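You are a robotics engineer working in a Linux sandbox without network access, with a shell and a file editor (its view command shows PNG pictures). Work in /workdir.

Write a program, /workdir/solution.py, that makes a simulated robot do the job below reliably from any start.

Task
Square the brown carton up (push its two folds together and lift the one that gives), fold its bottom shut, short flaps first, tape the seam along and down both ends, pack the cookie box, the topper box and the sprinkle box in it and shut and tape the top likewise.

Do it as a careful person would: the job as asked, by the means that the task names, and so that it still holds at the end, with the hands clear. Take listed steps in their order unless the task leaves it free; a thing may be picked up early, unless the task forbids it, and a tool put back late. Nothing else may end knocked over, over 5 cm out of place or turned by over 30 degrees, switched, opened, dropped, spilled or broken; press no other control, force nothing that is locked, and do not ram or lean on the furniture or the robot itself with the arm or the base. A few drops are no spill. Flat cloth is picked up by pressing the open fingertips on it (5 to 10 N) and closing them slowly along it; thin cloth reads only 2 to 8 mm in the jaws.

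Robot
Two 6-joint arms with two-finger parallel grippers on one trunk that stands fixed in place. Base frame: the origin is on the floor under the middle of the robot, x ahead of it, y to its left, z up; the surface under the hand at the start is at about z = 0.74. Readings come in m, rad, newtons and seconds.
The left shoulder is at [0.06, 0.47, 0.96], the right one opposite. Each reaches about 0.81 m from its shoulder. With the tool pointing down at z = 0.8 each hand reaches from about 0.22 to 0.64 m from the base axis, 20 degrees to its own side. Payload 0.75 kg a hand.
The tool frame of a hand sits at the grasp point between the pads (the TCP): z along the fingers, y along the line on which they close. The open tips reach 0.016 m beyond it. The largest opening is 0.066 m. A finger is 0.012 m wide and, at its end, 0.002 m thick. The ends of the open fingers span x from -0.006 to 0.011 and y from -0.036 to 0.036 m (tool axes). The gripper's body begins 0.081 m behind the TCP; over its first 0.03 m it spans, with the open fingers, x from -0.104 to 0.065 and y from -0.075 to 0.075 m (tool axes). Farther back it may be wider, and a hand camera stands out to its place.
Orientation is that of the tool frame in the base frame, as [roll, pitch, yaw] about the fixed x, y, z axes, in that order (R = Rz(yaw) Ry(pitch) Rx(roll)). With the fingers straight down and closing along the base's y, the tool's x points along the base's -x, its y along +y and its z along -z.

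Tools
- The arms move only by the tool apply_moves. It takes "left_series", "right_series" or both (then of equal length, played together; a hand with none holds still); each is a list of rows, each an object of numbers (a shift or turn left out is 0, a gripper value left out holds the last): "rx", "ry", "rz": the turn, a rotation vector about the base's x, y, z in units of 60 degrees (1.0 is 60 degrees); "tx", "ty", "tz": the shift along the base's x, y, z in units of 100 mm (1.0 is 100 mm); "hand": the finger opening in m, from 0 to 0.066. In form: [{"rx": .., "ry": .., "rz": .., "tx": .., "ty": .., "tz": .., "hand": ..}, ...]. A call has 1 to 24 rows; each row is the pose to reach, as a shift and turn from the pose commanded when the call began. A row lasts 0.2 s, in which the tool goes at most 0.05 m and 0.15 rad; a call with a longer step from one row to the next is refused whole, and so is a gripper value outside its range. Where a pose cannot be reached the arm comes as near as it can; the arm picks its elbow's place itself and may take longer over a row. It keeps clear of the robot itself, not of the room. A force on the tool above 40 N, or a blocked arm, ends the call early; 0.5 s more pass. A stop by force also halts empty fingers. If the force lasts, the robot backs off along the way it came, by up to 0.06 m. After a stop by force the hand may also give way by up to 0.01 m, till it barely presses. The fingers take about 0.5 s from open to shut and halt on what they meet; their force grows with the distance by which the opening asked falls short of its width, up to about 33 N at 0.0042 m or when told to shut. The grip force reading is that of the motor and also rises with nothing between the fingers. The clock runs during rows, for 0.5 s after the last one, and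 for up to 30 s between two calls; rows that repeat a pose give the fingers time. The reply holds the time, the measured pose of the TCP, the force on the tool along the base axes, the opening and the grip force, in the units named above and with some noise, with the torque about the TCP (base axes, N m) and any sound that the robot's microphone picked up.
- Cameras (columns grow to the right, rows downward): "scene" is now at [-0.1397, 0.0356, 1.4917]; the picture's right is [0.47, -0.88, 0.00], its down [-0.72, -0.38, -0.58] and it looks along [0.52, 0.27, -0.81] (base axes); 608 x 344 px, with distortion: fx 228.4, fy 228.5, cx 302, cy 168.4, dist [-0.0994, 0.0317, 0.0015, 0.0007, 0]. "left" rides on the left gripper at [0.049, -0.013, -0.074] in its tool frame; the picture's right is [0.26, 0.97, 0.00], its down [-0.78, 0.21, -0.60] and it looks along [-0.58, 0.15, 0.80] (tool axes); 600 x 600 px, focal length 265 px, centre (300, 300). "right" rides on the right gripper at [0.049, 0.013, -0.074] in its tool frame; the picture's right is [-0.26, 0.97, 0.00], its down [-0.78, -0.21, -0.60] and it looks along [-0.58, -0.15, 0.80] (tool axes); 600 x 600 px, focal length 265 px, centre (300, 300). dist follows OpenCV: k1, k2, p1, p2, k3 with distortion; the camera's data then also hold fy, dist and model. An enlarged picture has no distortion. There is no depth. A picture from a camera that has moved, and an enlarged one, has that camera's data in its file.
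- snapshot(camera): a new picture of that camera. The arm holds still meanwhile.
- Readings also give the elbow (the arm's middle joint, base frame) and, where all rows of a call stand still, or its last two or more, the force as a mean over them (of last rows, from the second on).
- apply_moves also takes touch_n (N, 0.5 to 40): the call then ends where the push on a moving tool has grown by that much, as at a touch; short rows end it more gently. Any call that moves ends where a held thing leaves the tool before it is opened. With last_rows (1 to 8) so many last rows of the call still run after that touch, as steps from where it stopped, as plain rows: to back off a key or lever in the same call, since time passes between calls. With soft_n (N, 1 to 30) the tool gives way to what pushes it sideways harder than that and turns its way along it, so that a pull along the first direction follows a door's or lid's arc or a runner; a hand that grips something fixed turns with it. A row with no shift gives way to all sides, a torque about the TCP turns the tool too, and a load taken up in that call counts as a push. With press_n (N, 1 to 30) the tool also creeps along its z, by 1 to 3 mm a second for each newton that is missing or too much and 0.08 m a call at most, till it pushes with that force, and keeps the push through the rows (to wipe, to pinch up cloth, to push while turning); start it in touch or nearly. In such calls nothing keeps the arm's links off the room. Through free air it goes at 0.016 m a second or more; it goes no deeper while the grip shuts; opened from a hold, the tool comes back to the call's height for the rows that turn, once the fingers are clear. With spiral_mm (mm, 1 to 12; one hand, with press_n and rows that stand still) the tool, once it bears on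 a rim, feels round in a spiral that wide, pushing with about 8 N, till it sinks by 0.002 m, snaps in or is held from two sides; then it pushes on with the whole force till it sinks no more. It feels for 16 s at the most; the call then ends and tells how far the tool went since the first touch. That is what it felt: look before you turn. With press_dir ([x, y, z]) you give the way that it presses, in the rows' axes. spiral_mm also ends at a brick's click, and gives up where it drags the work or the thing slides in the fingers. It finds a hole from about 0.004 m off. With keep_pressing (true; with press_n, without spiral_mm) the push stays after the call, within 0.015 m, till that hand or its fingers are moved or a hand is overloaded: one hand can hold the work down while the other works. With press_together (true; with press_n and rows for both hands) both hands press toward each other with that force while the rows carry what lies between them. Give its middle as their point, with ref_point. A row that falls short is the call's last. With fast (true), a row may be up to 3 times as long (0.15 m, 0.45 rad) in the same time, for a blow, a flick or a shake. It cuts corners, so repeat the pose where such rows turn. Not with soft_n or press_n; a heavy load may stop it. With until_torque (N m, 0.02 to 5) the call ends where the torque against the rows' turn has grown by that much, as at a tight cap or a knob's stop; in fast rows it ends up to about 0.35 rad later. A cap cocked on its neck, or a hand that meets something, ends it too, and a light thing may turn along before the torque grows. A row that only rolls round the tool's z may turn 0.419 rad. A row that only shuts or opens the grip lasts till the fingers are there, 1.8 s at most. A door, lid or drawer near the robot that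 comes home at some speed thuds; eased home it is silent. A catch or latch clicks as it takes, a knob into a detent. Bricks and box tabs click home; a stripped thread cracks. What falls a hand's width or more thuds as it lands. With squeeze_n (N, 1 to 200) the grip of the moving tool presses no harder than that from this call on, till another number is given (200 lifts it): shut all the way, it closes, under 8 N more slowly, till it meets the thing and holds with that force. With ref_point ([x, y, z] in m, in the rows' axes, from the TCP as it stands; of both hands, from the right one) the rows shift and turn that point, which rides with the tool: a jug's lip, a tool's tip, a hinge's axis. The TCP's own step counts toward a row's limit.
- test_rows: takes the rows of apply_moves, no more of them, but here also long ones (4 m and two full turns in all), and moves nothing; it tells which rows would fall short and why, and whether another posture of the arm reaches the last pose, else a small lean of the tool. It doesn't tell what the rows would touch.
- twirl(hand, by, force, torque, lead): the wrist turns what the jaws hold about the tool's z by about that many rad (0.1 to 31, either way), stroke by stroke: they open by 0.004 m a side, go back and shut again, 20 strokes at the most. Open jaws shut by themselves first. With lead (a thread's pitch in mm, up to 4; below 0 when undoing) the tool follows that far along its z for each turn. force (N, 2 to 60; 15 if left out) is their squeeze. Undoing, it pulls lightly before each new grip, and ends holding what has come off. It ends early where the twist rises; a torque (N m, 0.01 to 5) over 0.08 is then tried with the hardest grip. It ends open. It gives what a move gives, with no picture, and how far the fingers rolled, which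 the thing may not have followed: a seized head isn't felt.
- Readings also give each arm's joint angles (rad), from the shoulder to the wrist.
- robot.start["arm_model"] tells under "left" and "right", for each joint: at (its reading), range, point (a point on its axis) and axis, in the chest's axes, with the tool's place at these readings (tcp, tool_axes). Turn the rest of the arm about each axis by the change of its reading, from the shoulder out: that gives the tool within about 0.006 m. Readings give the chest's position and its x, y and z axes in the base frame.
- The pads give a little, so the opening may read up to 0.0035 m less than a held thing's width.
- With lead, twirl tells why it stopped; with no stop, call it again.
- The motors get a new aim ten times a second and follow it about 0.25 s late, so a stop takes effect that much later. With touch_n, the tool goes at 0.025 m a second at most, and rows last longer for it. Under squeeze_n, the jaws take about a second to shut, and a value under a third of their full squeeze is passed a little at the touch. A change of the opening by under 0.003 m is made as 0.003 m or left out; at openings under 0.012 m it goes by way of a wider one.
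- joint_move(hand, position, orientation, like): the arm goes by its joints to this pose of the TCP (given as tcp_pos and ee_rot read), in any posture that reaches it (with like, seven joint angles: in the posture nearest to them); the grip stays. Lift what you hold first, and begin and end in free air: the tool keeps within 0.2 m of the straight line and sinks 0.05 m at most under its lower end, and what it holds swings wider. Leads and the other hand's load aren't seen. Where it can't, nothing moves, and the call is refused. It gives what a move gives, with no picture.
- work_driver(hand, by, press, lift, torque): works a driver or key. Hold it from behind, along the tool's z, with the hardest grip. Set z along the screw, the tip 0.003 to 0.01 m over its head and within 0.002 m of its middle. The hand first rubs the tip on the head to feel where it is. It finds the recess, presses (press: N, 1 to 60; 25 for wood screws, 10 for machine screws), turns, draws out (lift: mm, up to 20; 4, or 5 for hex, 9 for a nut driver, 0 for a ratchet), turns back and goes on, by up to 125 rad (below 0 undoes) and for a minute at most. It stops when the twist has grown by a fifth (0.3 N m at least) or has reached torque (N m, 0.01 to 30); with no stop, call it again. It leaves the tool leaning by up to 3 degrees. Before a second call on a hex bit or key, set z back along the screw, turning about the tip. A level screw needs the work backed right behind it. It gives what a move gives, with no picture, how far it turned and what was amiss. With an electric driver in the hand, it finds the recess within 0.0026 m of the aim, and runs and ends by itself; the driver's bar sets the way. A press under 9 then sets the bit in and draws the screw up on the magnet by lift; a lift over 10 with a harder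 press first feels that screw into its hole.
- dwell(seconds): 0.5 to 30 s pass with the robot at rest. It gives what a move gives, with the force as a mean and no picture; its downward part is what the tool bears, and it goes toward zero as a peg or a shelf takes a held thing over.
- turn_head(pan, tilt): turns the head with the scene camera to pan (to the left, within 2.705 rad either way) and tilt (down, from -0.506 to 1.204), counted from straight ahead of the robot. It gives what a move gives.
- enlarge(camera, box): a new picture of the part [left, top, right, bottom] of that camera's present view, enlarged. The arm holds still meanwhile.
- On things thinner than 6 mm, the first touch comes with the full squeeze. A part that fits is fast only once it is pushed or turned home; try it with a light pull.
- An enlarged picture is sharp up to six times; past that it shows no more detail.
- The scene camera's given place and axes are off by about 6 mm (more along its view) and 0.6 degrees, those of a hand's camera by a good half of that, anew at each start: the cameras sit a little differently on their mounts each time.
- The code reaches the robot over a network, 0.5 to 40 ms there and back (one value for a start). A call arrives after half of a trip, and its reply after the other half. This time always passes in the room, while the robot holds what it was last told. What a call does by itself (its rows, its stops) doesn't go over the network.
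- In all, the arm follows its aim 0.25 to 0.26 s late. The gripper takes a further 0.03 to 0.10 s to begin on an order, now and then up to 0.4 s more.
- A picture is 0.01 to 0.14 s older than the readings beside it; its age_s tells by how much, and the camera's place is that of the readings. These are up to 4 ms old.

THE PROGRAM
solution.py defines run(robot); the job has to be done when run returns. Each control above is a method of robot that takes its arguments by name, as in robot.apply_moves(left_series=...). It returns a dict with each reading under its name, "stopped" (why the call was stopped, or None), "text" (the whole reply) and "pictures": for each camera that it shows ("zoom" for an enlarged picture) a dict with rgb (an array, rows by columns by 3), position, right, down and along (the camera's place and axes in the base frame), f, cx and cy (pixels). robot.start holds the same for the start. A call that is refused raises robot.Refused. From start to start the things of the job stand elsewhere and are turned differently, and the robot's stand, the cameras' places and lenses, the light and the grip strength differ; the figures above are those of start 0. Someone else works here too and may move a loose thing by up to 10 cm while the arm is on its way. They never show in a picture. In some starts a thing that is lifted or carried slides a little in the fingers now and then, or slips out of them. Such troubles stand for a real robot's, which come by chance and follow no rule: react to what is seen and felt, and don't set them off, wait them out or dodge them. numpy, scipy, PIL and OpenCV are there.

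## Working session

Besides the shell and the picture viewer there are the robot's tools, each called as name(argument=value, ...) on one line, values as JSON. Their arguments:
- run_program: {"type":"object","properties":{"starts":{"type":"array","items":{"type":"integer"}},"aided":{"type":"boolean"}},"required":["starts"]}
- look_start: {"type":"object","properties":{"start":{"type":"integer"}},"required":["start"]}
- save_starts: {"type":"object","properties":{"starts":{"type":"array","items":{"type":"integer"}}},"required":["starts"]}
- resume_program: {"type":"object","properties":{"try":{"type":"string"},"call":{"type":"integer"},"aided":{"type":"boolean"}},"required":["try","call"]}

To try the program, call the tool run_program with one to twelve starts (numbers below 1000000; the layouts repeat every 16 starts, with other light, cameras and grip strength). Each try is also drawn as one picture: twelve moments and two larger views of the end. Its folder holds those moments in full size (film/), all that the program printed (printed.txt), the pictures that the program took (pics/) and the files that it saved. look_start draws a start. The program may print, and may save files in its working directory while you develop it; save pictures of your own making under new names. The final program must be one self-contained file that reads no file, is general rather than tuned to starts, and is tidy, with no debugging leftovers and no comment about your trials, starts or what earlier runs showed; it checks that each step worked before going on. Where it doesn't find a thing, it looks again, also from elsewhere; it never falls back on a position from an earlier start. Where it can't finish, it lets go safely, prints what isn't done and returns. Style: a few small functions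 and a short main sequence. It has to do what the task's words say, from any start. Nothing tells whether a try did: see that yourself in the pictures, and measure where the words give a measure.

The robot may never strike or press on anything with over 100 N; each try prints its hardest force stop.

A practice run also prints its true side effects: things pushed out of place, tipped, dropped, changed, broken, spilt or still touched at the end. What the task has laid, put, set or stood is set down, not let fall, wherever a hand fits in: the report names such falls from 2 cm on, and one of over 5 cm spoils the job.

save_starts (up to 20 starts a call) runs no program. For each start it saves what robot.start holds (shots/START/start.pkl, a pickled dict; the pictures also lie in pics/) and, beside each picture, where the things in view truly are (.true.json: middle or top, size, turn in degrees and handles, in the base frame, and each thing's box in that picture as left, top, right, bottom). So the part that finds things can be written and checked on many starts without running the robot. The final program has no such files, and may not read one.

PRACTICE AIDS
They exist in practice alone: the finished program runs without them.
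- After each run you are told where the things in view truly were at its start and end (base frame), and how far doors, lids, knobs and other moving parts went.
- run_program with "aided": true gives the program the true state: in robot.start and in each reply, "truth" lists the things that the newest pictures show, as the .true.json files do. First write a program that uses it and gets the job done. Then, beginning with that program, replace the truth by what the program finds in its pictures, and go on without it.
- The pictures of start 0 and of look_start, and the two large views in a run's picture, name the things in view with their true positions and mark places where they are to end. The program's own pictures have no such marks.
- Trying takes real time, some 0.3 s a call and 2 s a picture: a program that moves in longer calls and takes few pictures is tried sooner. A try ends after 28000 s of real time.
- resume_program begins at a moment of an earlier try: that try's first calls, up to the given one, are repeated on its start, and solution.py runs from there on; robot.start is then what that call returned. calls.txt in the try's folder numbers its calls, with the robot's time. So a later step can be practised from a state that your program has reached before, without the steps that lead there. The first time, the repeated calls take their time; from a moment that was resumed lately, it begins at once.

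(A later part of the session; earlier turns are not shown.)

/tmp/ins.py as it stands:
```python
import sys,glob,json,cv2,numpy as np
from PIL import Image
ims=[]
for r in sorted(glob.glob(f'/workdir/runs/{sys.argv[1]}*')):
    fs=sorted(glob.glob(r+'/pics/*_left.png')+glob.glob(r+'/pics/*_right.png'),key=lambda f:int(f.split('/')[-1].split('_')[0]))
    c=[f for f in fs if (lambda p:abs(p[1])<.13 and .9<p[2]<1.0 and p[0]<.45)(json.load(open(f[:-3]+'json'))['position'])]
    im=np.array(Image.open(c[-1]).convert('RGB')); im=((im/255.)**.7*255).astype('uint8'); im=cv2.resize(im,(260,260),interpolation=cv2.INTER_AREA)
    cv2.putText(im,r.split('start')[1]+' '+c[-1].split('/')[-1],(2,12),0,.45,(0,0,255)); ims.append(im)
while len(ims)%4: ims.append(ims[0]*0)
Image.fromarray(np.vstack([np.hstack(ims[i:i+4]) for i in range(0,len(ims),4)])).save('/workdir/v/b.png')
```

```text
truly, at the start (base frame, m): brown carton middle [0.387, 0.044, 0.742], turned -95.0 degrees; cookie box middle [0.31, 0.327, 0.759], turned -99.0 degrees; brown carton inside top [0.345, 0.048, 0.818], turned -95.0 degrees; topper box middle [0.507, 0.229, 0.757], turned 64.0 degrees; sprinkle box middle [0.57, -0.108, 0.758], turned 128.0 degrees; brown carton back bottom flap middle [0.288, -0.098, 0.751], turned to 0.0 degrees (shut 90.0, open 0.0); brown carton left bottom flap middle [0.308, 0.086, 0.748], turned to 0.0 degrees (shut 90.0, open 0.0); brown carton left wall middle [0.39, 0.079, 0.748], turned to 2.0 degrees (shut 90.0, open 0.0); brown carton back wall middle [0.374, -0.105, 0.751], turned to 178.0 degrees (shut 90.0, open 0.0); brown carton front bottom flap middle [0.301, 0.052, 0.742], turned to 0.0 degrees (shut 90.0, open 0.0); brown carton left top flap middle [0.473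, 0.072, 0.748], turned to 0.0 degrees (shut 90.0, open 0.0); brown carton back top flap middle [0.46, -0.113, 0.751], turned to 0.0 degrees (shut 90.0, open 0.0); brown carton front top flap middle [0.473, 0.037, 0.742], turned to 0.0 degrees (shut 90.0, open 0.0); red tape gun middle [0.42, -0.284, 0.769], turned -1.0 degrees; carton leaflet middle [0.74, 0.124, 0.873], turned -91.0 degrees
truly, at the end (base frame, m): brown carton middle [0.452, -0.097, 0.79], turned 135.0 degrees; cookie box middle [0.475, -0.003, 0.766], turned -136.0 degrees; topper box middle [0.524, -0.057, 0.763], turned -136.0 degrees; small dropper bottle middle [0.308, -0.529, 0.773], turned -115.0 degrees; small dropper bottle middle [0.348, -0.571, 0.773], turned -90.0 degrees; red tape gun middle [0.422, -0.296, 0.769], turned -2.0 degrees; small dropper bottle middle [0.308, -0.613, 0.773], turned -65.0 degrees; small dropper bottle middle [0.348, -0.655, 0.773], turned -115.0 degrees; small dropper bottle middle [0.308, -0.697, 0.773], turned -90.0 degrees; colour holder middle [0.418, -0.655, 0.753], turned -90.0 degrees; brown carton front top flap middle [0.479, -0.07, 0.838], turned to 90.0 degrees (shut 90.0, open 0.0); small dropper bottle middle [0.348, -0.739, 0.773], turned -65.0 degrees
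truly, parts that move: brown carton back bottom flap turns from 90 (shut) to 0 (open) degrees: 0 at the start, -0.1 to 90.5 on the way, 90 at the end; brown carton left bottom flap turns from 90 (shut) to 0 (open) degrees: 0 at the start, -1.9 to 155.3 on the way, 89.7 at the end; brown carton left wall turns from 90 (shut) to 0 (open) degrees: 2 at the start, 2 to 135 on the way, 91 at the end; brown carton back wall turns from 90 (shut) to 0 (open) degrees: 178 at the start, 45 to 178 on the way, 89 at the end; brown carton front bottom flap turns from 90 (shut) to 0 (open) degrees: 0 at the start, -1 to 90.5 on the way, 90 at the end; brown carton left top flap turns from 90 (shut) to 0 (open) degrees: 0 at the start, 0 to 151.5 on the way, 91 at the end; brown carton back top flap turns from 90 (shut) to 0 (open) degrees: 0 at the start, -81.3 to 90.2 on the way, 90.2 at the end; brown carton front top flap turns from 90 (shut) to 0 (open) degrees: 0 at the start, -90.6 to 90.3 on the way, 90 at the end
The carton is packed and taped.

start 4004: the program ran to its end; ended at 736 s after 382 calls; force stops 0; side effects: none; picture: runs/081_start4004/film.png
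truly, at the start (base frame, m): brown carton middle [0.365, 0.117, 0.742], turned -62.0 degrees; cookie box middle [0.338, 0.437, 0.759], turned -24.0 degrees; brown carton inside top [0.328, 0.097, 0.818], turned -62.0 degrees; topper box middle [0.596, 0.212, 0.757], turned -17.0 degrees; sprinkle box middle [0.576, -0.162, 0.758], turned 56.0 degrees; brown carton back bottom flap middle [0.36, -0.056, 0.751], turned to 0.0 degrees (shut 90.0, open 0.0); brown carton back wall middle [0.436, -0.015, 0.751], turned to 178.0 degrees (shut 90.0, open 0.0); brown carton left top flap middle [0.421, 0.187, 0.748], turned to 0.0 degrees (shut 90.0, open 0.0); brown carton left wall middle [0.349, 0.148, 0.748], turned to 2.0 degrees (shut 90.0, open 0.0); brown carton front bottom flap middle [0.289, 0.076, 0.742], turned to 0.0 degrees (shut 90.0, open 0.0); brown carton back top flap middle [0.512, 0.026, 0.751], turned to 0.0 degrees (shut 90.0, open 0.0); brown carton front top flap middle [0.441, 0.158, 0.742], turned to 0.0 degrees (shut 90.0, open 0.0); brown carton left bottom flap middle [0.276, 0.109, 0.748], turned to 0.0 degrees (shut 90.0, open 0.0); red tape gun middle [0.43, -0.326, 0.769], turned 14.0 degrees
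truly, at the end (base frame, m): brown carton middle [0.435, -0.09, 0.79], turned 130.0 degrees; cookie box middle [0.458, -0.003, 0.766], turned -139.0 degrees; topper box middle [0.505, -0.056, 0.763], turned -141.0 degrees; small dropper bottle middle [0.308, -0.529, 0.773], turned -115.0 degrees; red tape gun middle [0.432, -0.332, 0.769], turned 12.0 degrees; small dropper bottle middle [0.348, -0.571, 0.773], turned -90.0 degrees; small dropper bottle middle [0.308, -0.613, 0.773], turned -65.0 degrees; small dropper bottle middle [0.348, -0.655, 0.773], turned -115.0 degrees; colour holder middle [0.418, -0.655, 0.753], turned -90.0 degrees; small dropper bottle middle [0.308, -0.697, 0.773], turned -90.0 degrees; brown carton front top flap middle [0.464, -0.065, 0.838], turned to 90.0 degrees (shut 90.0, open 0.0); small dropper bottle middle [0.348, -0.739, 0.773], turned -65.0 degrees; brown carton left top flap middle [0.543, -0.097, 0.834], turned to 90.0 degrees (shut 90.0, open 0.0)
truly, parts that move: brown carton back bottom flap turns from 90 (shut) to 0 (open) degrees: 0 at the start, 0 to 90.5 on the way, 90 at the end; brown carton back wall turns from 90 (shut) to 0 (open) degrees: 178 at the start, 45 to 178 on the way, 89.1 at the end; brown carton left top flap turns from 90 (shut) to 0 (open) degrees: 0 at the start, 0 to 149.7 on the way, 90 at the end; brown carton left wall turns from 90 (shut) to 0 (open) degrees: 2 at the start, 2 to 135 on the way, 90.9 at the end; brown carton front bottom flap turns from 90 (shut) to 0 (open) degrees: 0 at the start, -1.9 to 90.5 on the way, 90 at the end; brown carton back top flap turns from 90 (shut) to 0 (open) degrees: 0 at the start, -81.1 to 90.3 on the way, 90.2 at the end; brown carton front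 top flap turns from 90 (shut) to 0 (open) degrees: 0 at the start, -91.9 to 90.3 on the way, 90 at the end; brown carton left bottom flap turns from 90 (shut) to 0 (open) degrees: 0 at the start, -1.4 to 155.7 on the way, 89.7 at the end
The carton is packed and taped.

start 4005: the program ran to its end; ended at 778 s after 401 calls; force stops 0; side effects: none; picture: runs/081_start4005/film.png
truly, at the start (base frame, m): brown carton middle [0.426, 0.137, 0.742], turned -83.0 degrees; cookie box middle [0.296, 0.398, 0.759], turned -134.0 degrees; brown carton inside top [0.384, 0.132, 0.818], turned -83.0 degrees; topper box middle [0.541, 0.36, 0.757], turned -118.0 degrees; sprinkle box middle [0.625, -0.099, 0.758], turned 102.0 degrees; brown carton back bottom flap middle [0.359, -0.023, 0.751], turned to 0.0 degrees (shut 90.0, open 0.0); brown carton back wall middle [0.444, -0.012, 0.751], turned to 178.0 degrees (shut 90.0, open 0.0); brown carton front bottom flap middle [0.34, 0.126, 0.742], turned to 0.0 degrees (shut 90.0, open 0.0); brown carton left bottom flap middle [0.34, 0.162, 0.748], turned to 0.0 degrees (shut 90.0, open 0.0); brown carton left wall middle [0.422, 0.172, 0.748], turned to 2.0 degrees (shut 90.0, open 0.0); brown carton back top flap middle [0.53, -0.002, 0.751], turned to 0.0 degrees (shut 90.0, open 0.0); brown carton left top flap middle [0.504, 0.182, 0.748], turned to 0.0 degrees (shut 90.0, open 0.0); brown carton front top flap middle [0.512, 0.147, 0.742], turned to 0.0 degrees (shut 90.0, open 0.0)
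truly, at the end (base frame, m): brown carton middle [0.441, -0.103, 0.79], turned 135.0 degrees; cookie box middle [0.458, -0.008, 0.766], turned 44.0 degrees; topper box middle [0.507, -0.06, 0.763], turned 45.0 degrees; small dropper bottle middle [0.308, -0.529, 0.773], turned -115.0 degrees; small dropper bottle middle [0.348, -0.571, 0.773], turned -90.0 degrees; small dropper bottle middle [0.308, -0.613, 0.773], turned -65.0 degrees; red tape gun middle [0.468, -0.328, 0.769], turned 1.0 degrees; small dropper bottle middle [0.348, -0.655, 0.773], turned -115.0 degrees; small dropper bottle middle [0.308, -0.697, 0.773], turned -90.0 degrees; colour holder middle [0.418, -0.655, 0.753], turned -90.0 degrees; brown carton front top flap middle [0.468, -0.076, 0.838], turned to 89.3 degrees (shut 90.0, open 0.0); small dropper bottle middle [0.348, -0.739, 0.773], turned -65.0 degrees; brown carton left top flap middle [0.548, -0.1, 0.833], turned to 91.1 degrees (shut 90.0, open 0.0)
truly, parts that move: brown carton back bottom flap turns from 90 (shut) to 0 (open) degrees: 0 at the start, 0 to 90.5 on the way, 90 at the end; brown carton back wall turns from 90 (shut) to 0 (open) degrees: 178 at the start, 45 to 178 on the way, 90.2 at the end; brown carton front bottom flap turns from 90 (shut) to 0 (open) degrees: 0 at the start, -0.9 to 90.5 on the way, 90 at the end; brown carton left bottom flap turns from 90 (shut) to 0 (open) degrees: 0 at the start, -2.4 to 154.8 on the way, 89.7 at the end; brown carton left wall turns from 90 (shut) to 0 (open) degrees: 2 at the start, 2 to 135 on the way, 89.8 at the end; brown carton back top flap turns from 90 (shut) to 0 (open) degrees: 0 at the start, -81.2 to 90.3 on the way, 89.3 at the end; brown carton left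 top flap turns from 90 (shut) to 0 (open) degrees: 0 at the start, -0.2 to 151.8 on the way, 91.1 at the end; brown carton front top flap turns from 90 (shut) to 0 (open) degrees: 0 at the start, -91.6 to 90.3 on the way, 89.3 at the end
The carton is packed and taped.

start 4006: the program ran to its end; ended at 683 s after 383 calls; force stops 0; side effects: none; picture: runs/081_start4006/film.png
truly, at the start (base frame, m): brown carton middle [0.464, 0.069, 0.742], turned -98.0 degrees; cookie box middle [0.72, 0.322, 0.759], turned -143.0 degrees; brown carton inside top [0.422, 0.075, 0.818], turned -98.0 degrees; topper box middle [0.686, 0.15, 0.757], turned 50.0 degrees; sprinkle box middle [0.633, -0.189, 0.758], turned 139.0 degrees; brown carton back bottom flap middle [0.358, -0.067, 0.751], turned to 0.0 degrees (shut 90.0, open 0.0); brown carton back wall middle [0.443, -0.079, 0.751], turned to 178.0 degrees (shut 90.0, open 0.0); brown carton back top flap middle [0.529, -0.091, 0.751], turned to 0.0 degrees (shut 90.0, open 0.0); brown carton left bottom flap middle [0.387, 0.115, 0.748], turned to 0.0 degrees (shut 90.0, open 0.0); brown carton front bottom flap middle [0.378, 0.081, 0.742], turned to 0.0 degrees (shut 90.0, open 0.0); brown carton left wall middle [0.468, 0.104, 0.748], turned to 2.0 degrees (shut 90.0, open 0.0); red tape gun middle [0.532, -0.335, 0.769], turned 8.0 degrees; brown carton left top flap middle [0.55, 0.093, 0.748], turned to 0.0 degrees (shut 90.0, open 0.0); small dropper bottle middle [0.408, -0.529, 0.773], turned -115.0 degrees
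truly, at the end (base frame, m): brown carton middle [0.44, -0.102, 0.79], turned 131.0 degrees; cookie box middle [0.456, -0.015, 0.766], turned 44.0 degrees; brown carton inside top [0.498, -0.052, 0.748], turned 131.0 degrees; topper box middle [0.507, -0.064, 0.762], turned -139.0 degrees; small dropper bottle middle [0.408, -0.529, 0.773], turned -115.0 degrees; small dropper bottle middle [0.448, -0.571, 0.773], turned -90.0 degrees; small dropper bottle middle [0.408, -0.613, 0.773], turned -65.0 degrees; red tape gun middle [0.535, -0.346, 0.769], turned 6.0 degrees; small dropper bottle middle [0.448, -0.655, 0.773], turned -115.0 degrees; small dropper bottle middle [0.408, -0.697, 0.773], turned -90.0 degrees; brown carton front top flap middle [0.469, -0.077, 0.84], turned to 87.7 degrees (shut 90.0, open 0.0); brown carton left top flap middle [0.546, -0.107, 0.833], turned to 91.5 degrees (shut 90.0, open 0.0); colour holder middle [0.518, -0.655, 0.753], turned -90.0 degrees
truly, parts that move: brown carton back bottom flap turns from 90 (shut) to 0 (open) degrees: 0 at the start, -0.2 to 90.5 on the way, 90 at the end; brown carton back wall turns from 90 (shut) to 0 (open) degrees: 178 at the start, 45 to 178 on the way, 90.3 at the end; brown carton back top flap turns from 90 (shut) to 0 (open) degrees: 0 at the start, -81.3 to 90.3 on the way, 88.4 at the end; brown carton left bottom flap turns from 90 (shut) to 0 (open) degrees: 0 at the start, -0.4 to 154.5 on the way, 89.7 at the end; brown carton front bottom flap turns from 90 (shut) to 0 (open) degrees: 0 at the start, -1.6 to 90.6 on the way, 90 at the end; brown carton left wall turns from 90 (shut) to 0 (open) degrees: 2 at the start, 2 to 135 on the way, 89.7 at the end; brown carton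 left top flap turns from 90 (shut) to 0 (open) degrees: 0 at the start, 0 to 152.2 on the way, 91.5 at the end; brown carton front top flap turns from 90 (shut) to 0 (open) degrees: 0 at the start, -92.4 to 90.4 on the way, 87.7 at the end
The carton is packed and taped.

start 4007: the program ran to its end; ended at 795 s after 422 calls; force stops 0; side effects: none; picture: runs/081_start4007/film.png
truly, at the start (base frame, m): brown carton middle [0.419, 0.026, 0.742], turned -107.0 degrees; cookie box middle [0.391, 0.32, 0.759], turned -148.0 degrees; brown carton inside top [0.379, 0.038, 0.818], turned -107.0 degrees; topper box middle [0.512, 0.263, 0.757], turned 104.0 degrees; sprinkle box middle [0.634, -0.058, 0.758], turned -57.0 degrees; brown carton back wall middle [0.375, -0.117, 0.751], turned to 178.0 degrees (shut 90.0, open 0.0); brown carton back bottom flap middle [0.293, -0.092, 0.751], turned to 0.0 degrees (shut 90.0, open 0.0); brown carton front bottom flap middle [0.337, 0.051, 0.742], turned to 0.0 degrees (shut 90.0, open 0.0); brown carton back top flap middle [0.458, -0.143, 0.751], turned to 0.0 degrees (shut 90.0, open 0.0); brown carton left wall middle [0.429, 0.059, 0.748], turned to 2.0 degrees (shut 90.0, open 0.0); brown carton left bottom flap middle [0.351, 0.084, 0.748], turned to 0.0 degrees (shut 90.0, open 0.0); brown carton front top flap middle [0.502, 0.001, 0.742], turned to 0.0 degrees (shut 90.0, open 0.0); brown carton left top flap middle [0.508, 0.035, 0.748], turned to 0.0 degrees (shut 90.0, open 0.0); red tape gun middle [0.546, -0.271, 0.769], turned 27.0 degrees
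truly, at the end (base frame, m): brown carton middle [0.458, -0.107, 0.79], turned 134.0 degrees; cookie box middle [0.481, -0.018, 0.766], turned 43.0 degrees; topper box middle [0.531, -0.066, 0.763], turned 42.0 degrees; small dropper bottle middle [0.358, -0.529, 0.773], turned -115.0 degrees; small dropper bottle middle [0.398, -0.571, 0.773], turned -90.0 degrees; small dropper bottle middle [0.358, -0.613, 0.773], turned -65.0 degrees; small dropper bottle middle [0.398, -0.655, 0.773], turned -115.0 degrees; red tape gun middle [0.548, -0.279, 0.769], turned 25.0 degrees; small dropper bottle middle [0.358, -0.697, 0.773], turned -90.0 degrees; colour holder middle [0.468, -0.655, 0.753], turned -90.0 degrees; brown carton front top flap middle [0.486, -0.08, 0.838], turned to 90.3 degrees (shut 90.0, open 0.0); small dropper bottle middle [0.398, -0.739, 0.773], turned -65.0 degrees; brown carton left top flap middle [0.566, -0.108, 0.834], turned to 90.7 degrees (shut 90.0, open 0.0)
truly, parts that move: brown carton back wall turns from 90 (shut) to 0 (open) degrees: 178 at the start, 45 to 178 on the way, 88.8 at the end; brown carton back bottom flap turns from 90 (shut) to 0 (open) degrees: 0 at the start, 0 to 90.5 on the way, 90 at the end; brown carton front bottom flap turns from 90 (shut) to 0 (open) degrees: 0 at the start, -1.2 to 90.5 on the way, 90 at the end; brown carton back top flap turns from 90 (shut) to 0 (open) degrees: 0 at the start, -81 to 90.3 on the way, 90.3 at the end; brown carton left wall turns from 90 (shut) to 0 (open) degrees: 2 at the start, 2 to 135 on the way, 91.2 at the end; brown carton left bottom flap turns from 90 (shut) to 0 (open) degrees: 0 at the start, -1.6 to 155.2 on the way, 89.7 at the end; brown carton front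 top flap turns from 90 (shut) to 0 (open) degrees: 0 at the start, -93.6 to 90.4 on the way, 90.3 at the end; brown carton left top flap turns from 90 (shut) to 0 (open) degrees: 0 at the start, 0 to 150.9 on the way, 90.7 at the end
The carton is packed and taped.

start 4008: the program ran to its end; ended at 663 s after 379 calls; force stops 0; side effects: none; picture: runs/081_start4008/film.png
truly, at the start (base frame, m): brown carton middle [0.423, 0.14, 0.742], turned -90.0 degrees; cookie box middle [0.437, 0.342, 0.759], turned 0.0 degrees; brown carton inside top [0.381, 0.14, 0.818], turned -90.0 degrees; topper box middle [0.613, 0.227, 0.757], turned -118.0 degrees; sprinkle box middle [0.621, -0.114, 0.758], turned -77.0 degrees; brown carton back bottom flap middle [0.337, -0.01, 0.751], turned to 0.0 degrees (shut 90.0, open 0.0); brown carton back wall middle [0.423, -0.01, 0.751], turned to 178.0 degrees (shut 90.0, open 0.0); brown carton back top flap middle [0.509, -0.01, 0.751], turned to 0.0 degrees (shut 90.0, open 0.0); brown carton front bottom flap middle [0.337, 0.14, 0.742], turned to 0.0 degrees (shut 90.0, open 0.0); brown carton left bottom flap middle [0.341, 0.175, 0.748], turned to 0.0 degrees (shut 90.0, open 0.0); brown carton left wall middle [0.423, 0.175, 0.748], turned to 2.0 degrees (shut 90.0, open 0.0); brown carton front top flap middle [0.509, 0.14, 0.742], turned to 0.0 degrees (shut 90.0, open 0.0); brown carton left top flap middle [0.505, 0.175, 0.748], turned to 0.0 degrees (shut 90.0, open 0.0); red tape gun middle [0.452, -0.321, 0.769], turned 10.0 degrees
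truly, at the end (base frame, m): brown carton middle [0.448, -0.103, 0.79], turned 131.0 degrees; cookie box middle [0.473, -0.012, 0.766], turned -138.0 degrees; brown carton inside top [0.506, -0.053, 0.748], turned 131.0 degrees; topper box middle [0.523, -0.066, 0.763], turned 41.0 degrees; small dropper bottle middle [0.358, -0.529, 0.773], turned -115.0 degrees; small dropper bottle middle [0.398, -0.571, 0.773], turned -90.0 degrees; red tape gun middle [0.464, -0.326, 0.769], turned 10.0 degrees; small dropper bottle middle [0.358, -0.613, 0.773], turned -65.0 degrees; small dropper bottle middle [0.398, -0.655, 0.773], turned -115.0 degrees; small dropper bottle middle [0.358, -0.697, 0.773], turned -90.0 degrees; colour holder middle [0.468, -0.655, 0.753], turned -90.0 degrees; brown carton front top flap middle [0.477, -0.078, 0.838], turned to 90.2 degrees (shut 90.0, open 0.0); brown carton left top flap middle [0.557, -0.109, 0.834], turned to 90.8 degrees (shut 90.0, open 0.0); small dropper bottle middle [0.398, -0.739, 0.773], turned -65.0 degrees
truly, parts that move: brown carton back bottom flap turns from 90 (shut) to 0 (open) degrees: 0 at the start, 0 to 90.5 on the way, 90 at the end; brown carton back wall turns from 90 (shut) to 0 (open) degrees: 178 at the start, 45 to 178 on the way, 88.4 at the end; brown carton back top flap turns from 90 (shut) to 0 (open) degrees: 0 at the start, -82.5 to 90.3 on the way, 90.3 at the end; brown carton front bottom flap turns from 90 (shut) to 0 (open) degrees: 0 at the start, -1 to 90.5 on the way, 90 at the end; brown carton left bottom flap turns from 90 (shut) to 0 (open) degrees: 0 at the start, -0.2 to 155.5 on the way, 89.7 at the end; brown carton left wall turns from 90 (shut) to 0 (open) degrees: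 2 at the start, 2 to 135 on the way, 91.6 at the end; brown carton front top flap turns from 90 (shut) to 0 (open) degrees: 0 at the start, -94.9 to 90.4 on the way, 90.2 at the end; brown carton left top flap turns from 90 (shut) to 0 (open) degrees: 0 at the start, 0 to 151.1 on the way, 90.8 at the end
The carton is packed and taped.

start 4009: the program ran to its end; ended at 725 s after 414 calls; force stops 0; side effects: none; picture: runs/081_start4009/film.png
truly, at the start (base frame, m): brown carton middle [0.403, 0.156, 0.742], turned -79.0 degrees; cookie box middle [0.357, 0.359, 0.759], turned -105.0 degrees; brown carton inside top [0.362, 0.148, 0.818], turned -79.0 degrees; topper box middle [0.617, 0.263, 0.757], turned 78.0 degrees; sprinkle box middle [0.537, -0.158, 0.758], turned 6.0 degrees; brown carton back bottom flap middle [0.347, -0.008, 0.751], turned to 0.0 degrees (shut 90.0, open 0.0); brown carton back wall middle [0.432, 0.009, 0.751], turned to 178.0 degrees (shut 90.0, open 0.0); brown carton back top flap middle [0.517, 0.025, 0.751], turned to 0.0 degrees (shut 90.0, open 0.0); brown carton front bottom flap middle [0.319, 0.139, 0.742], turned to 0.0 degrees (shut 90.0, open 0.0); brown carton left wall middle [0.397, 0.19, 0.748], turned to 2.0 degrees (shut 90.0, open 0.0); brown carton left bottom flap middle [0.316, 0.175, 0.748], turned to 0.0 degrees (shut 90.0, open 0.0); brown carton left top flap middle [0.477, 0.206, 0.748], turned to 0.0 degrees (shut 90.0, open 0.0); brown carton front top flap middle [0.488, 0.172, 0.742], turned to 0.0 degrees (shut 90.0, open 0.0); red tape gun middle [0.456, -0.324, 0.769], turned 4.0 degrees
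truly, at the end (base frame, m): brown carton middle [0.455, -0.096, 0.79], turned 134.0 degrees; cookie box middle [0.478, -0.005, 0.766], turned -137.0 degrees; topper box middle [0.529, -0.051, 0.763], turned 43.0 degrees; small dropper bottle middle [0.358, -0.529, 0.773], turned -115.0 degrees; small dropper bottle middle [0.398, -0.571, 0.773], turned -90.0 degrees; red tape gun middle [0.459, -0.334, 0.769], turned 3.0 degrees; small dropper bottle middle [0.358, -0.613, 0.773], turned -65.0 degrees; small dropper bottle middle [0.398, -0.655, 0.773], turned -115.0 degrees; small dropper bottle middle [0.358, -0.697, 0.773], turned -90.0 degrees; colour holder middle [0.468, -0.655, 0.753], turned -90.0 degrees; brown carton front top flap middle [0.482, -0.069, 0.838], turned to 90.3 degrees (shut 90.0, open 0.0); small dropper bottle middle [0.398, -0.739, 0.773], turned -65.0 degrees; brown carton left top flap middle [0.563, -0.096, 0.833], turned to 91.1 degrees (shut 90.0, open 0.0)
truly, parts that move: brown carton back bottom flap turns from 90 (shut) to 0 (open) degrees: 0 at the start, 0 to 90.5 on the way, 90 at the end; brown carton back wall turns from 90 (shut) to 0 (open) degrees: 178 at the start, 45 to 178 on the way, 89 at the end; brown carton back top flap turns from 90 (shut) to 0 (open) degrees: 0 at the start, -81.1 to 90.3 on the way, 90 at the end; brown carton front bottom flap turns from 90 (shut) to 0 (open) degrees: 0 at the start, -0.1 to 90.5 on the way, 90 at the end; brown carton left wall turns from 90 (shut) to 0 (open) degrees: 2 at the start, 2 to 135 on the way, 91 at the end; brown carton left bottom flap turns from 90 (shut) to 0 (open) degrees: 0 at the start, -2.1 to 155.4 on the way, 89.7 at the end; brown carton left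 top flap turns from 90 (shut) to 0 (open) degrees: 0 at the start, 0 to 151.5 on the way, 91.1 at the end; brown carton front top flap turns from 90 (shut) to 0 (open) degrees: 0 at the start, -93.1 to 90.4 on the way, 90.3 at the end
The carton is packed and taped.

start 4010: the program ran to its end; ended at 709 s after 379 calls; force stops 0; side effects: none; picture: runs/081_start4010/film.png
truly, at the start (base frame, m): brown carton middle [0.392, 0.167, 0.742], turned 1.0 degrees; cookie box middle [0.548, 0.383, 0.759], turned -126.0 degrees; brown carton inside top [0.392, 0.125, 0.818], turned 1.0 degrees; topper box middle [0.391, 0.394, 0.757], turned -60.0 degrees; sprinkle box middle [0.55, -0.141, 0.758], turned 77.0 degrees; brown carton left bottom flap middle [0.357, 0.084, 0.748], turned to 0.0 degrees (shut 90.0, open 0.0); brown carton front bottom flap middle [0.392, 0.081, 0.742], turned to 0.1 degrees (shut 90.0, open 0.0); brown carton left wall middle [0.357, 0.167, 0.748], turned to 2.0 degrees (shut 90.0, open 0.0); brown carton back bottom flap middle [0.542, 0.082, 0.751], turned to 0.0 degrees (shut 90.0, open 0.0); brown carton left top flap middle [0.356, 0.249, 0.748], turned to 0.0 degrees (shut 90.0, open 0.0); brown carton front top flap middle [0.391, 0.253, 0.742], turned to 0.0 degrees (shut 90.0, open 0.0); brown carton back wall middle [0.542, 0.168, 0.751], turned to 178.0 degrees (shut 90.0, open 0.0); brown carton back top flap middle [0.541, 0.255, 0.751], turned to 0.0 degrees (shut 90.0, open 0.0); red tape gun middle [0.445, -0.319, 0.769], turned 0.0 degrees
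truly, at the end (base frame, m): brown carton middle [0.446, -0.096, 0.79], turned 133.0 degrees; cookie box middle [0.476, -0.007, 0.766], turned 42.0 degrees; topper box middle [0.523, -0.06, 0.763], turned -138.0 degrees; small dropper bottle middle [0.358, -0.529, 0.773], turned -115.0 degrees; small dropper bottle middle [0.398, -0.571, 0.773], turned -90.0 degrees; red tape gun middle [0.457, -0.323, 0.769], turned 2.0 degrees; small dropper bottle middle [0.358, -0.613, 0.773], turned -65.0 degrees; small dropper bottle middle [0.398, -0.655, 0.773], turned -115.0 degrees; small dropper bottle middle [0.358, -0.697, 0.773], turned -90.0 degrees; colour holder middle [0.468, -0.655, 0.753], turned -90.0 degrees; brown carton front top flap middle [0.474, -0.07, 0.838], turned to 90.2 degrees (shut 90.0, open 0.0); small dropper bottle middle [0.398, -0.739, 0.773], turned -65.0 degrees; brown carton left top flap middle [0.555, -0.098, 0.834], turned to 90.1 degrees (shut 90.0, open 0.0)
truly, parts that move: brown carton left bottom flap turns from 90 (shut) to 0 (open) degrees: 0 at the start, -1 to 155.5 on the way, 89.7 at the end; brown carton front bottom flap turns from 90 (shut) to 0 (open) degrees: 0.1 at the start, -0.7 to 90.4 on the way, 90 at the end; brown carton left wall turns from 90 (shut) to 0 (open) degrees: 2 at the start, 2 to 135 on the way, 92.1 at the end; brown carton back bottom flap turns from 90 (shut) to 0 (open) degrees: 0 at the start, 0 to 90.4 on the way, 90 at the end; brown carton left top flap turns from 90 (shut) to 0 (open) degrees: 0 at the start, 0 to 149.8 on the way, 90.1 at the end; brown carton front top flap turns from 90 (shut) to 0 (open) degrees: 0 at the start, -92.7 to 90.4 on the way, 90.2 at the end; brown carton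 back wall turns from 90 (shut) to 0 (open) degrees: 178 at the start, 45 to 178 on the way, 87.9 at the end; brown carton back top flap turns from 90 (shut) to 0 (open) degrees: 0 at the start, -81.2 to 90.3 on the way, 90.3 at the end
The carton is packed and taped.

start 4011: the program ran to its end; ended at 643 s after 370 calls; force stops 0; side effects: none; picture: runs/081_start4011/film.png
truly, at the start (base frame, m): brown carton middle [0.423, 0.14, 0.742], turned -90.0 degrees; cookie box middle [0.619, 0.215, 0.759], turned -132.0 degrees; brown carton inside top [0.381, 0.14, 0.818], turned -90.0 degrees; topper box middle [0.625, 0.426, 0.757], turned 88.0 degrees; sprinkle box middle [0.505, -0.179, 0.758], turned 169.0 degrees; brown carton back bottom flap middle [0.337, -0.01, 0.751], turned to 0.0 degrees (shut 90.0, open 0.0); brown carton left bottom flap middle [0.341, 0.175, 0.748], turned to 0.0 degrees (shut 90.0, open 0.0); brown carton left wall middle [0.423, 0.175, 0.748], turned to 2.0 degrees (shut 90.0, open 0.0); brown carton back wall middle [0.423, -0.01, 0.751], turned to 178.0 degrees (shut 90.0, open 0.0); brown carton front bottom flap middle [0.337, 0.14, 0.742], turned to 0.0 degrees (shut 90.0, open 0.0); brown carton left top flap middle [0.505, 0.175, 0.748], turned to 0.0 degrees (shut 90.0, open 0.0); brown carton front top flap middle [0.509, 0.14, 0.742], turned to 0.0 degrees (shut 90.0, open 0.0); brown carton back top flap middle [0.509, -0.01, 0.751], turned to 0.0 degrees (shut 90.0, open 0.0); red tape gun middle [0.452, -0.321, 0.769], turned 10.0 degrees
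truly, at the end (base frame, m): brown carton middle [0.441, -0.087, 0.79], turned 133.0 degrees; cookie box middle [0.465, 0.0, 0.766], turned -138.0 degrees; brown carton inside top [0.497, -0.035, 0.748], turned 133.0 degrees; topper box middle [0.517, -0.048, 0.763], turned 41.0 degrees; small dropper bottle middle [0.358, -0.529, 0.773], turned -115.0 degrees; red tape gun middle [0.458, -0.328, 0.769], turned 10.0 degrees; small dropper bottle middle [0.398, -0.571, 0.773], turned -90.0 degrees; small dropper bottle middle [0.358, -0.613, 0.773], turned -65.0 degrees; small dropper bottle middle [0.398, -0.655, 0.773], turned -115.0 degrees; small dropper bottle middle [0.358, -0.697, 0.773], turned -90.0 degrees; colour holder middle [0.468, -0.655, 0.753], turned -90.0 degrees; brown carton front top flap middle [0.469, -0.061, 0.838], turned to 90.2 degrees (shut 90.0, open 0.0); small dropper bottle middle [0.398, -0.739, 0.773], turned -65.0 degrees; brown carton left top flap middle [0.55, -0.09, 0.834], turned to 90.4 degrees (shut 90.0, open 0.0)
truly, parts that move: brown carton back bottom flap turns from 90 (shut) to 0 (open) degrees: 0 at the start, -0.6 to 90.5 on the way, 90 at the end; brown carton left bottom flap turns from 90 (shut) to 0 (open) degrees: 0 at the start, -0.7 to 155.4 on the way, 89.7 at the end; brown carton left wall turns from 90 (shut) to 0 (open) degrees: 2 at the start, 2 to 135 on the way, 91.7 at the end; brown carton back wall turns from 90 (shut) to 0 (open) degrees: 178 at the start, 45 to 178 on the way, 88.3 at the end; brown carton front bottom flap turns from 90 (shut) to 0 (open) degrees: 0 at the start, -0.9 to 90.5 on the way, 90 at the end; brown carton left top flap turns from 90 (shut) to 0 (open) degrees: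 0 at the start, 0 to 150.5 on the way, 90.4 at the end; brown carton front top flap turns from 90 (shut) to 0 (open) degrees: 0 at the start, -91.5 to 90.4 on the way, 90.2 at the end; brown carton back top flap turns from 90 (shut) to 0 (open) degrees: 0 at the start, -80 to 90.3 on the way, 90.3 at the end
The carton is packed and taped.
```

```bash
cd /workdir; python dev/fin.py 081; python /tmp/ins.py 081; cat dev/fin.py
```

```text
import sys,glob,cv2,numpy as np,re
from PIL import Image
# fin run-prefix : for each try, the last tape check of the bottom and of the top (from above, from behind)
rows=[]
for r in sorted(g for a in sys.argv[1:] for g in glob.glob(f'/workdir/runs/{a}*')):
    fs=sorted(glob.glob(r+'/pics/*.png')); n=[int(f.split('/')[-1].split('_')[0]) for f in fs]; k=[f.split('_')[-1][0] for f in fs]
    o=np.argsort(n,kind='stable'); fs,n,k=[fs[i] for i in o],[n[i] for i in o],[k[i] for i in o]
    import json
    cks=[i for i in range(3,len(fs)) if k[i]=='r' and k[i-1]=='z' and k[i-2]=='z' and n[i-1]-n[i-2]<=2 and json.load(open(fs[i][:-3]+'json'))['position'][0]>.44 and abs(json.load(open(fs[i][:-3]+'json'))['position'][1]+.2)<.14 and json.load(open(fs[i][:-3]+'json'))['position'][2]>.93]
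    zs=[json.load(open(fs[i][:-3]+'json'))['position'][2] for i in cks]
    bot=[i for i,z in zip(cks,zs) if z>.99]; top=[i for i,z in zip(cks,zs) if z<=.99]; ims=[]
    for L in(bot,top):
        for j in(-1,0):
            if not L: ims.append(np.zeros((170,170,3),'uint8')); continue
            im=np.array(Image.open(fs[L[-1]+j]).convert('RGB')); im=((im/255.)**.8*255).astype('uint8')
            H,W=im.shape[:2]; im=im[:,W//2-H//2:W//2+H//2] if j else im[180:520,230:570]
            im=cv2.resize(im,(170,170),interpolation=cv2.INTER_AREA)
            if j: cv2.putText(im,r.split('start')[1]+' x%d'%len(L),(2,12),0,.45,(0,0,255))
            ims.append(im)
    rows.append(np.hstack(ims))
if len(rows)%2: rows.append(rows[0]*0)
Image.fromarray(np.vstack([np.hstack(rows[i:i+2]) for i in range(0,len(rows),2)])).save('/workdir/v/a.png')
```

View /workdir/v/a.png

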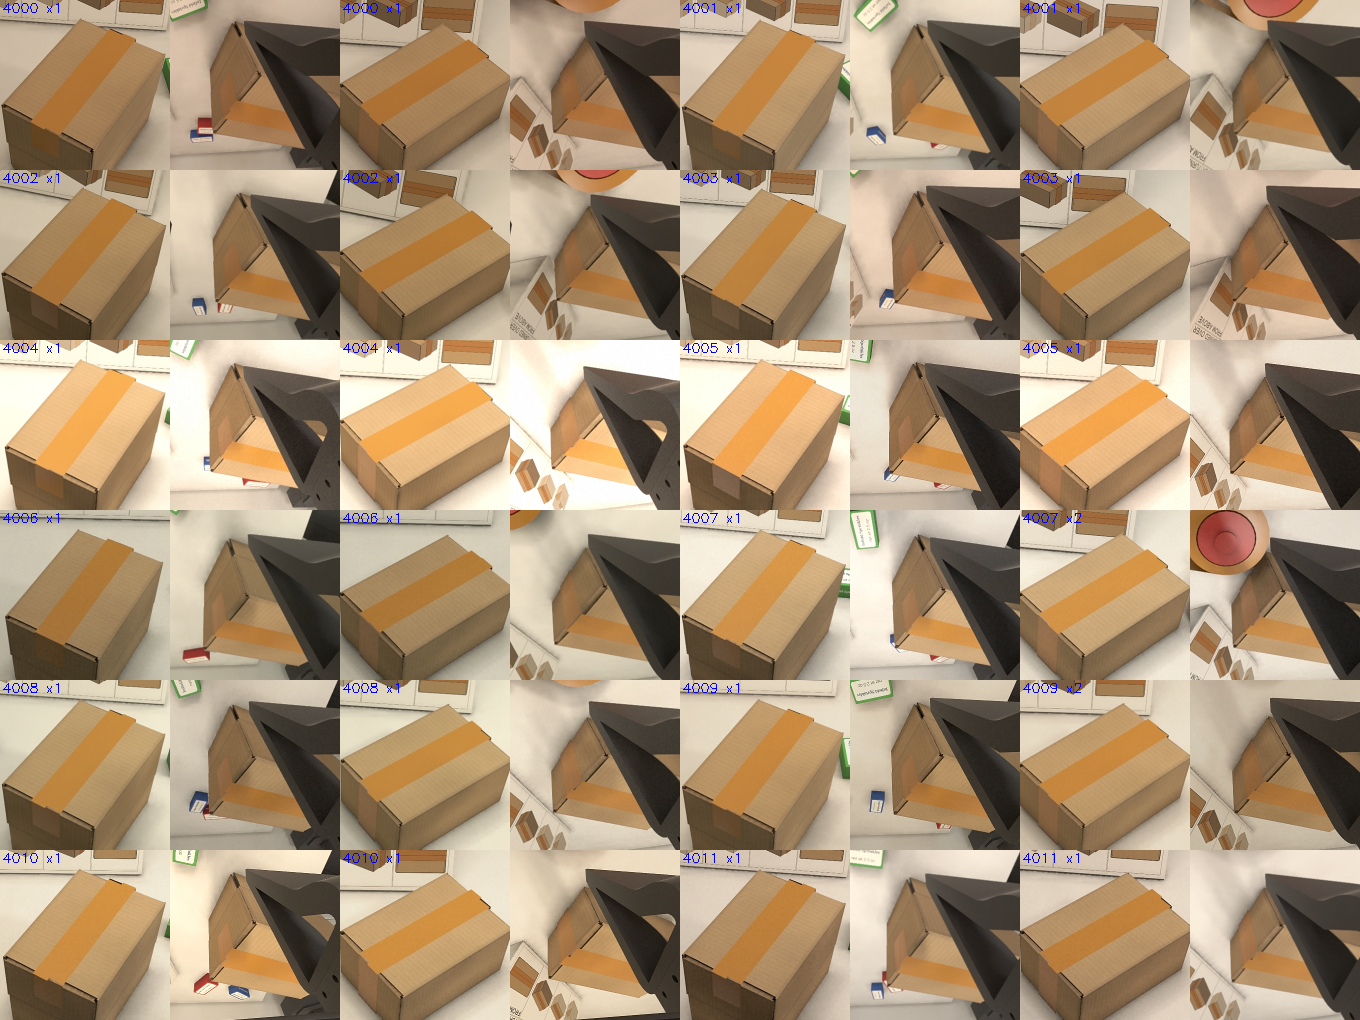

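View /workdir/v/b.png

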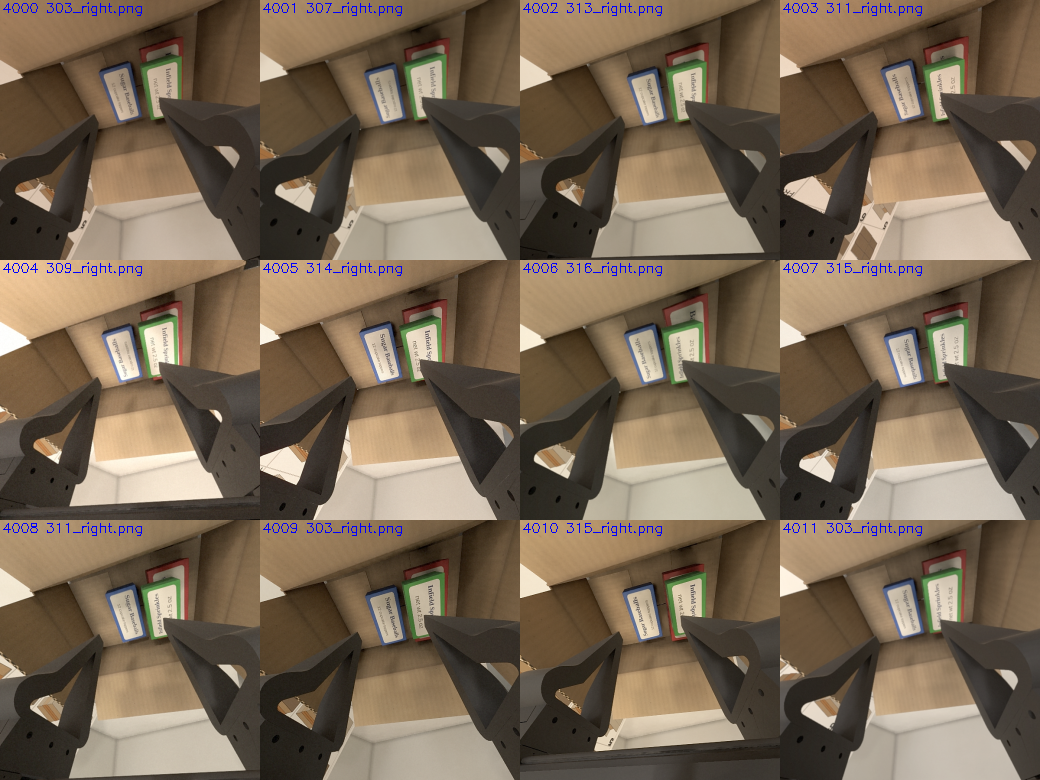

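```bash
cd /workdir; cmp solution.py final_081.py && echo same
```

```text
same
```

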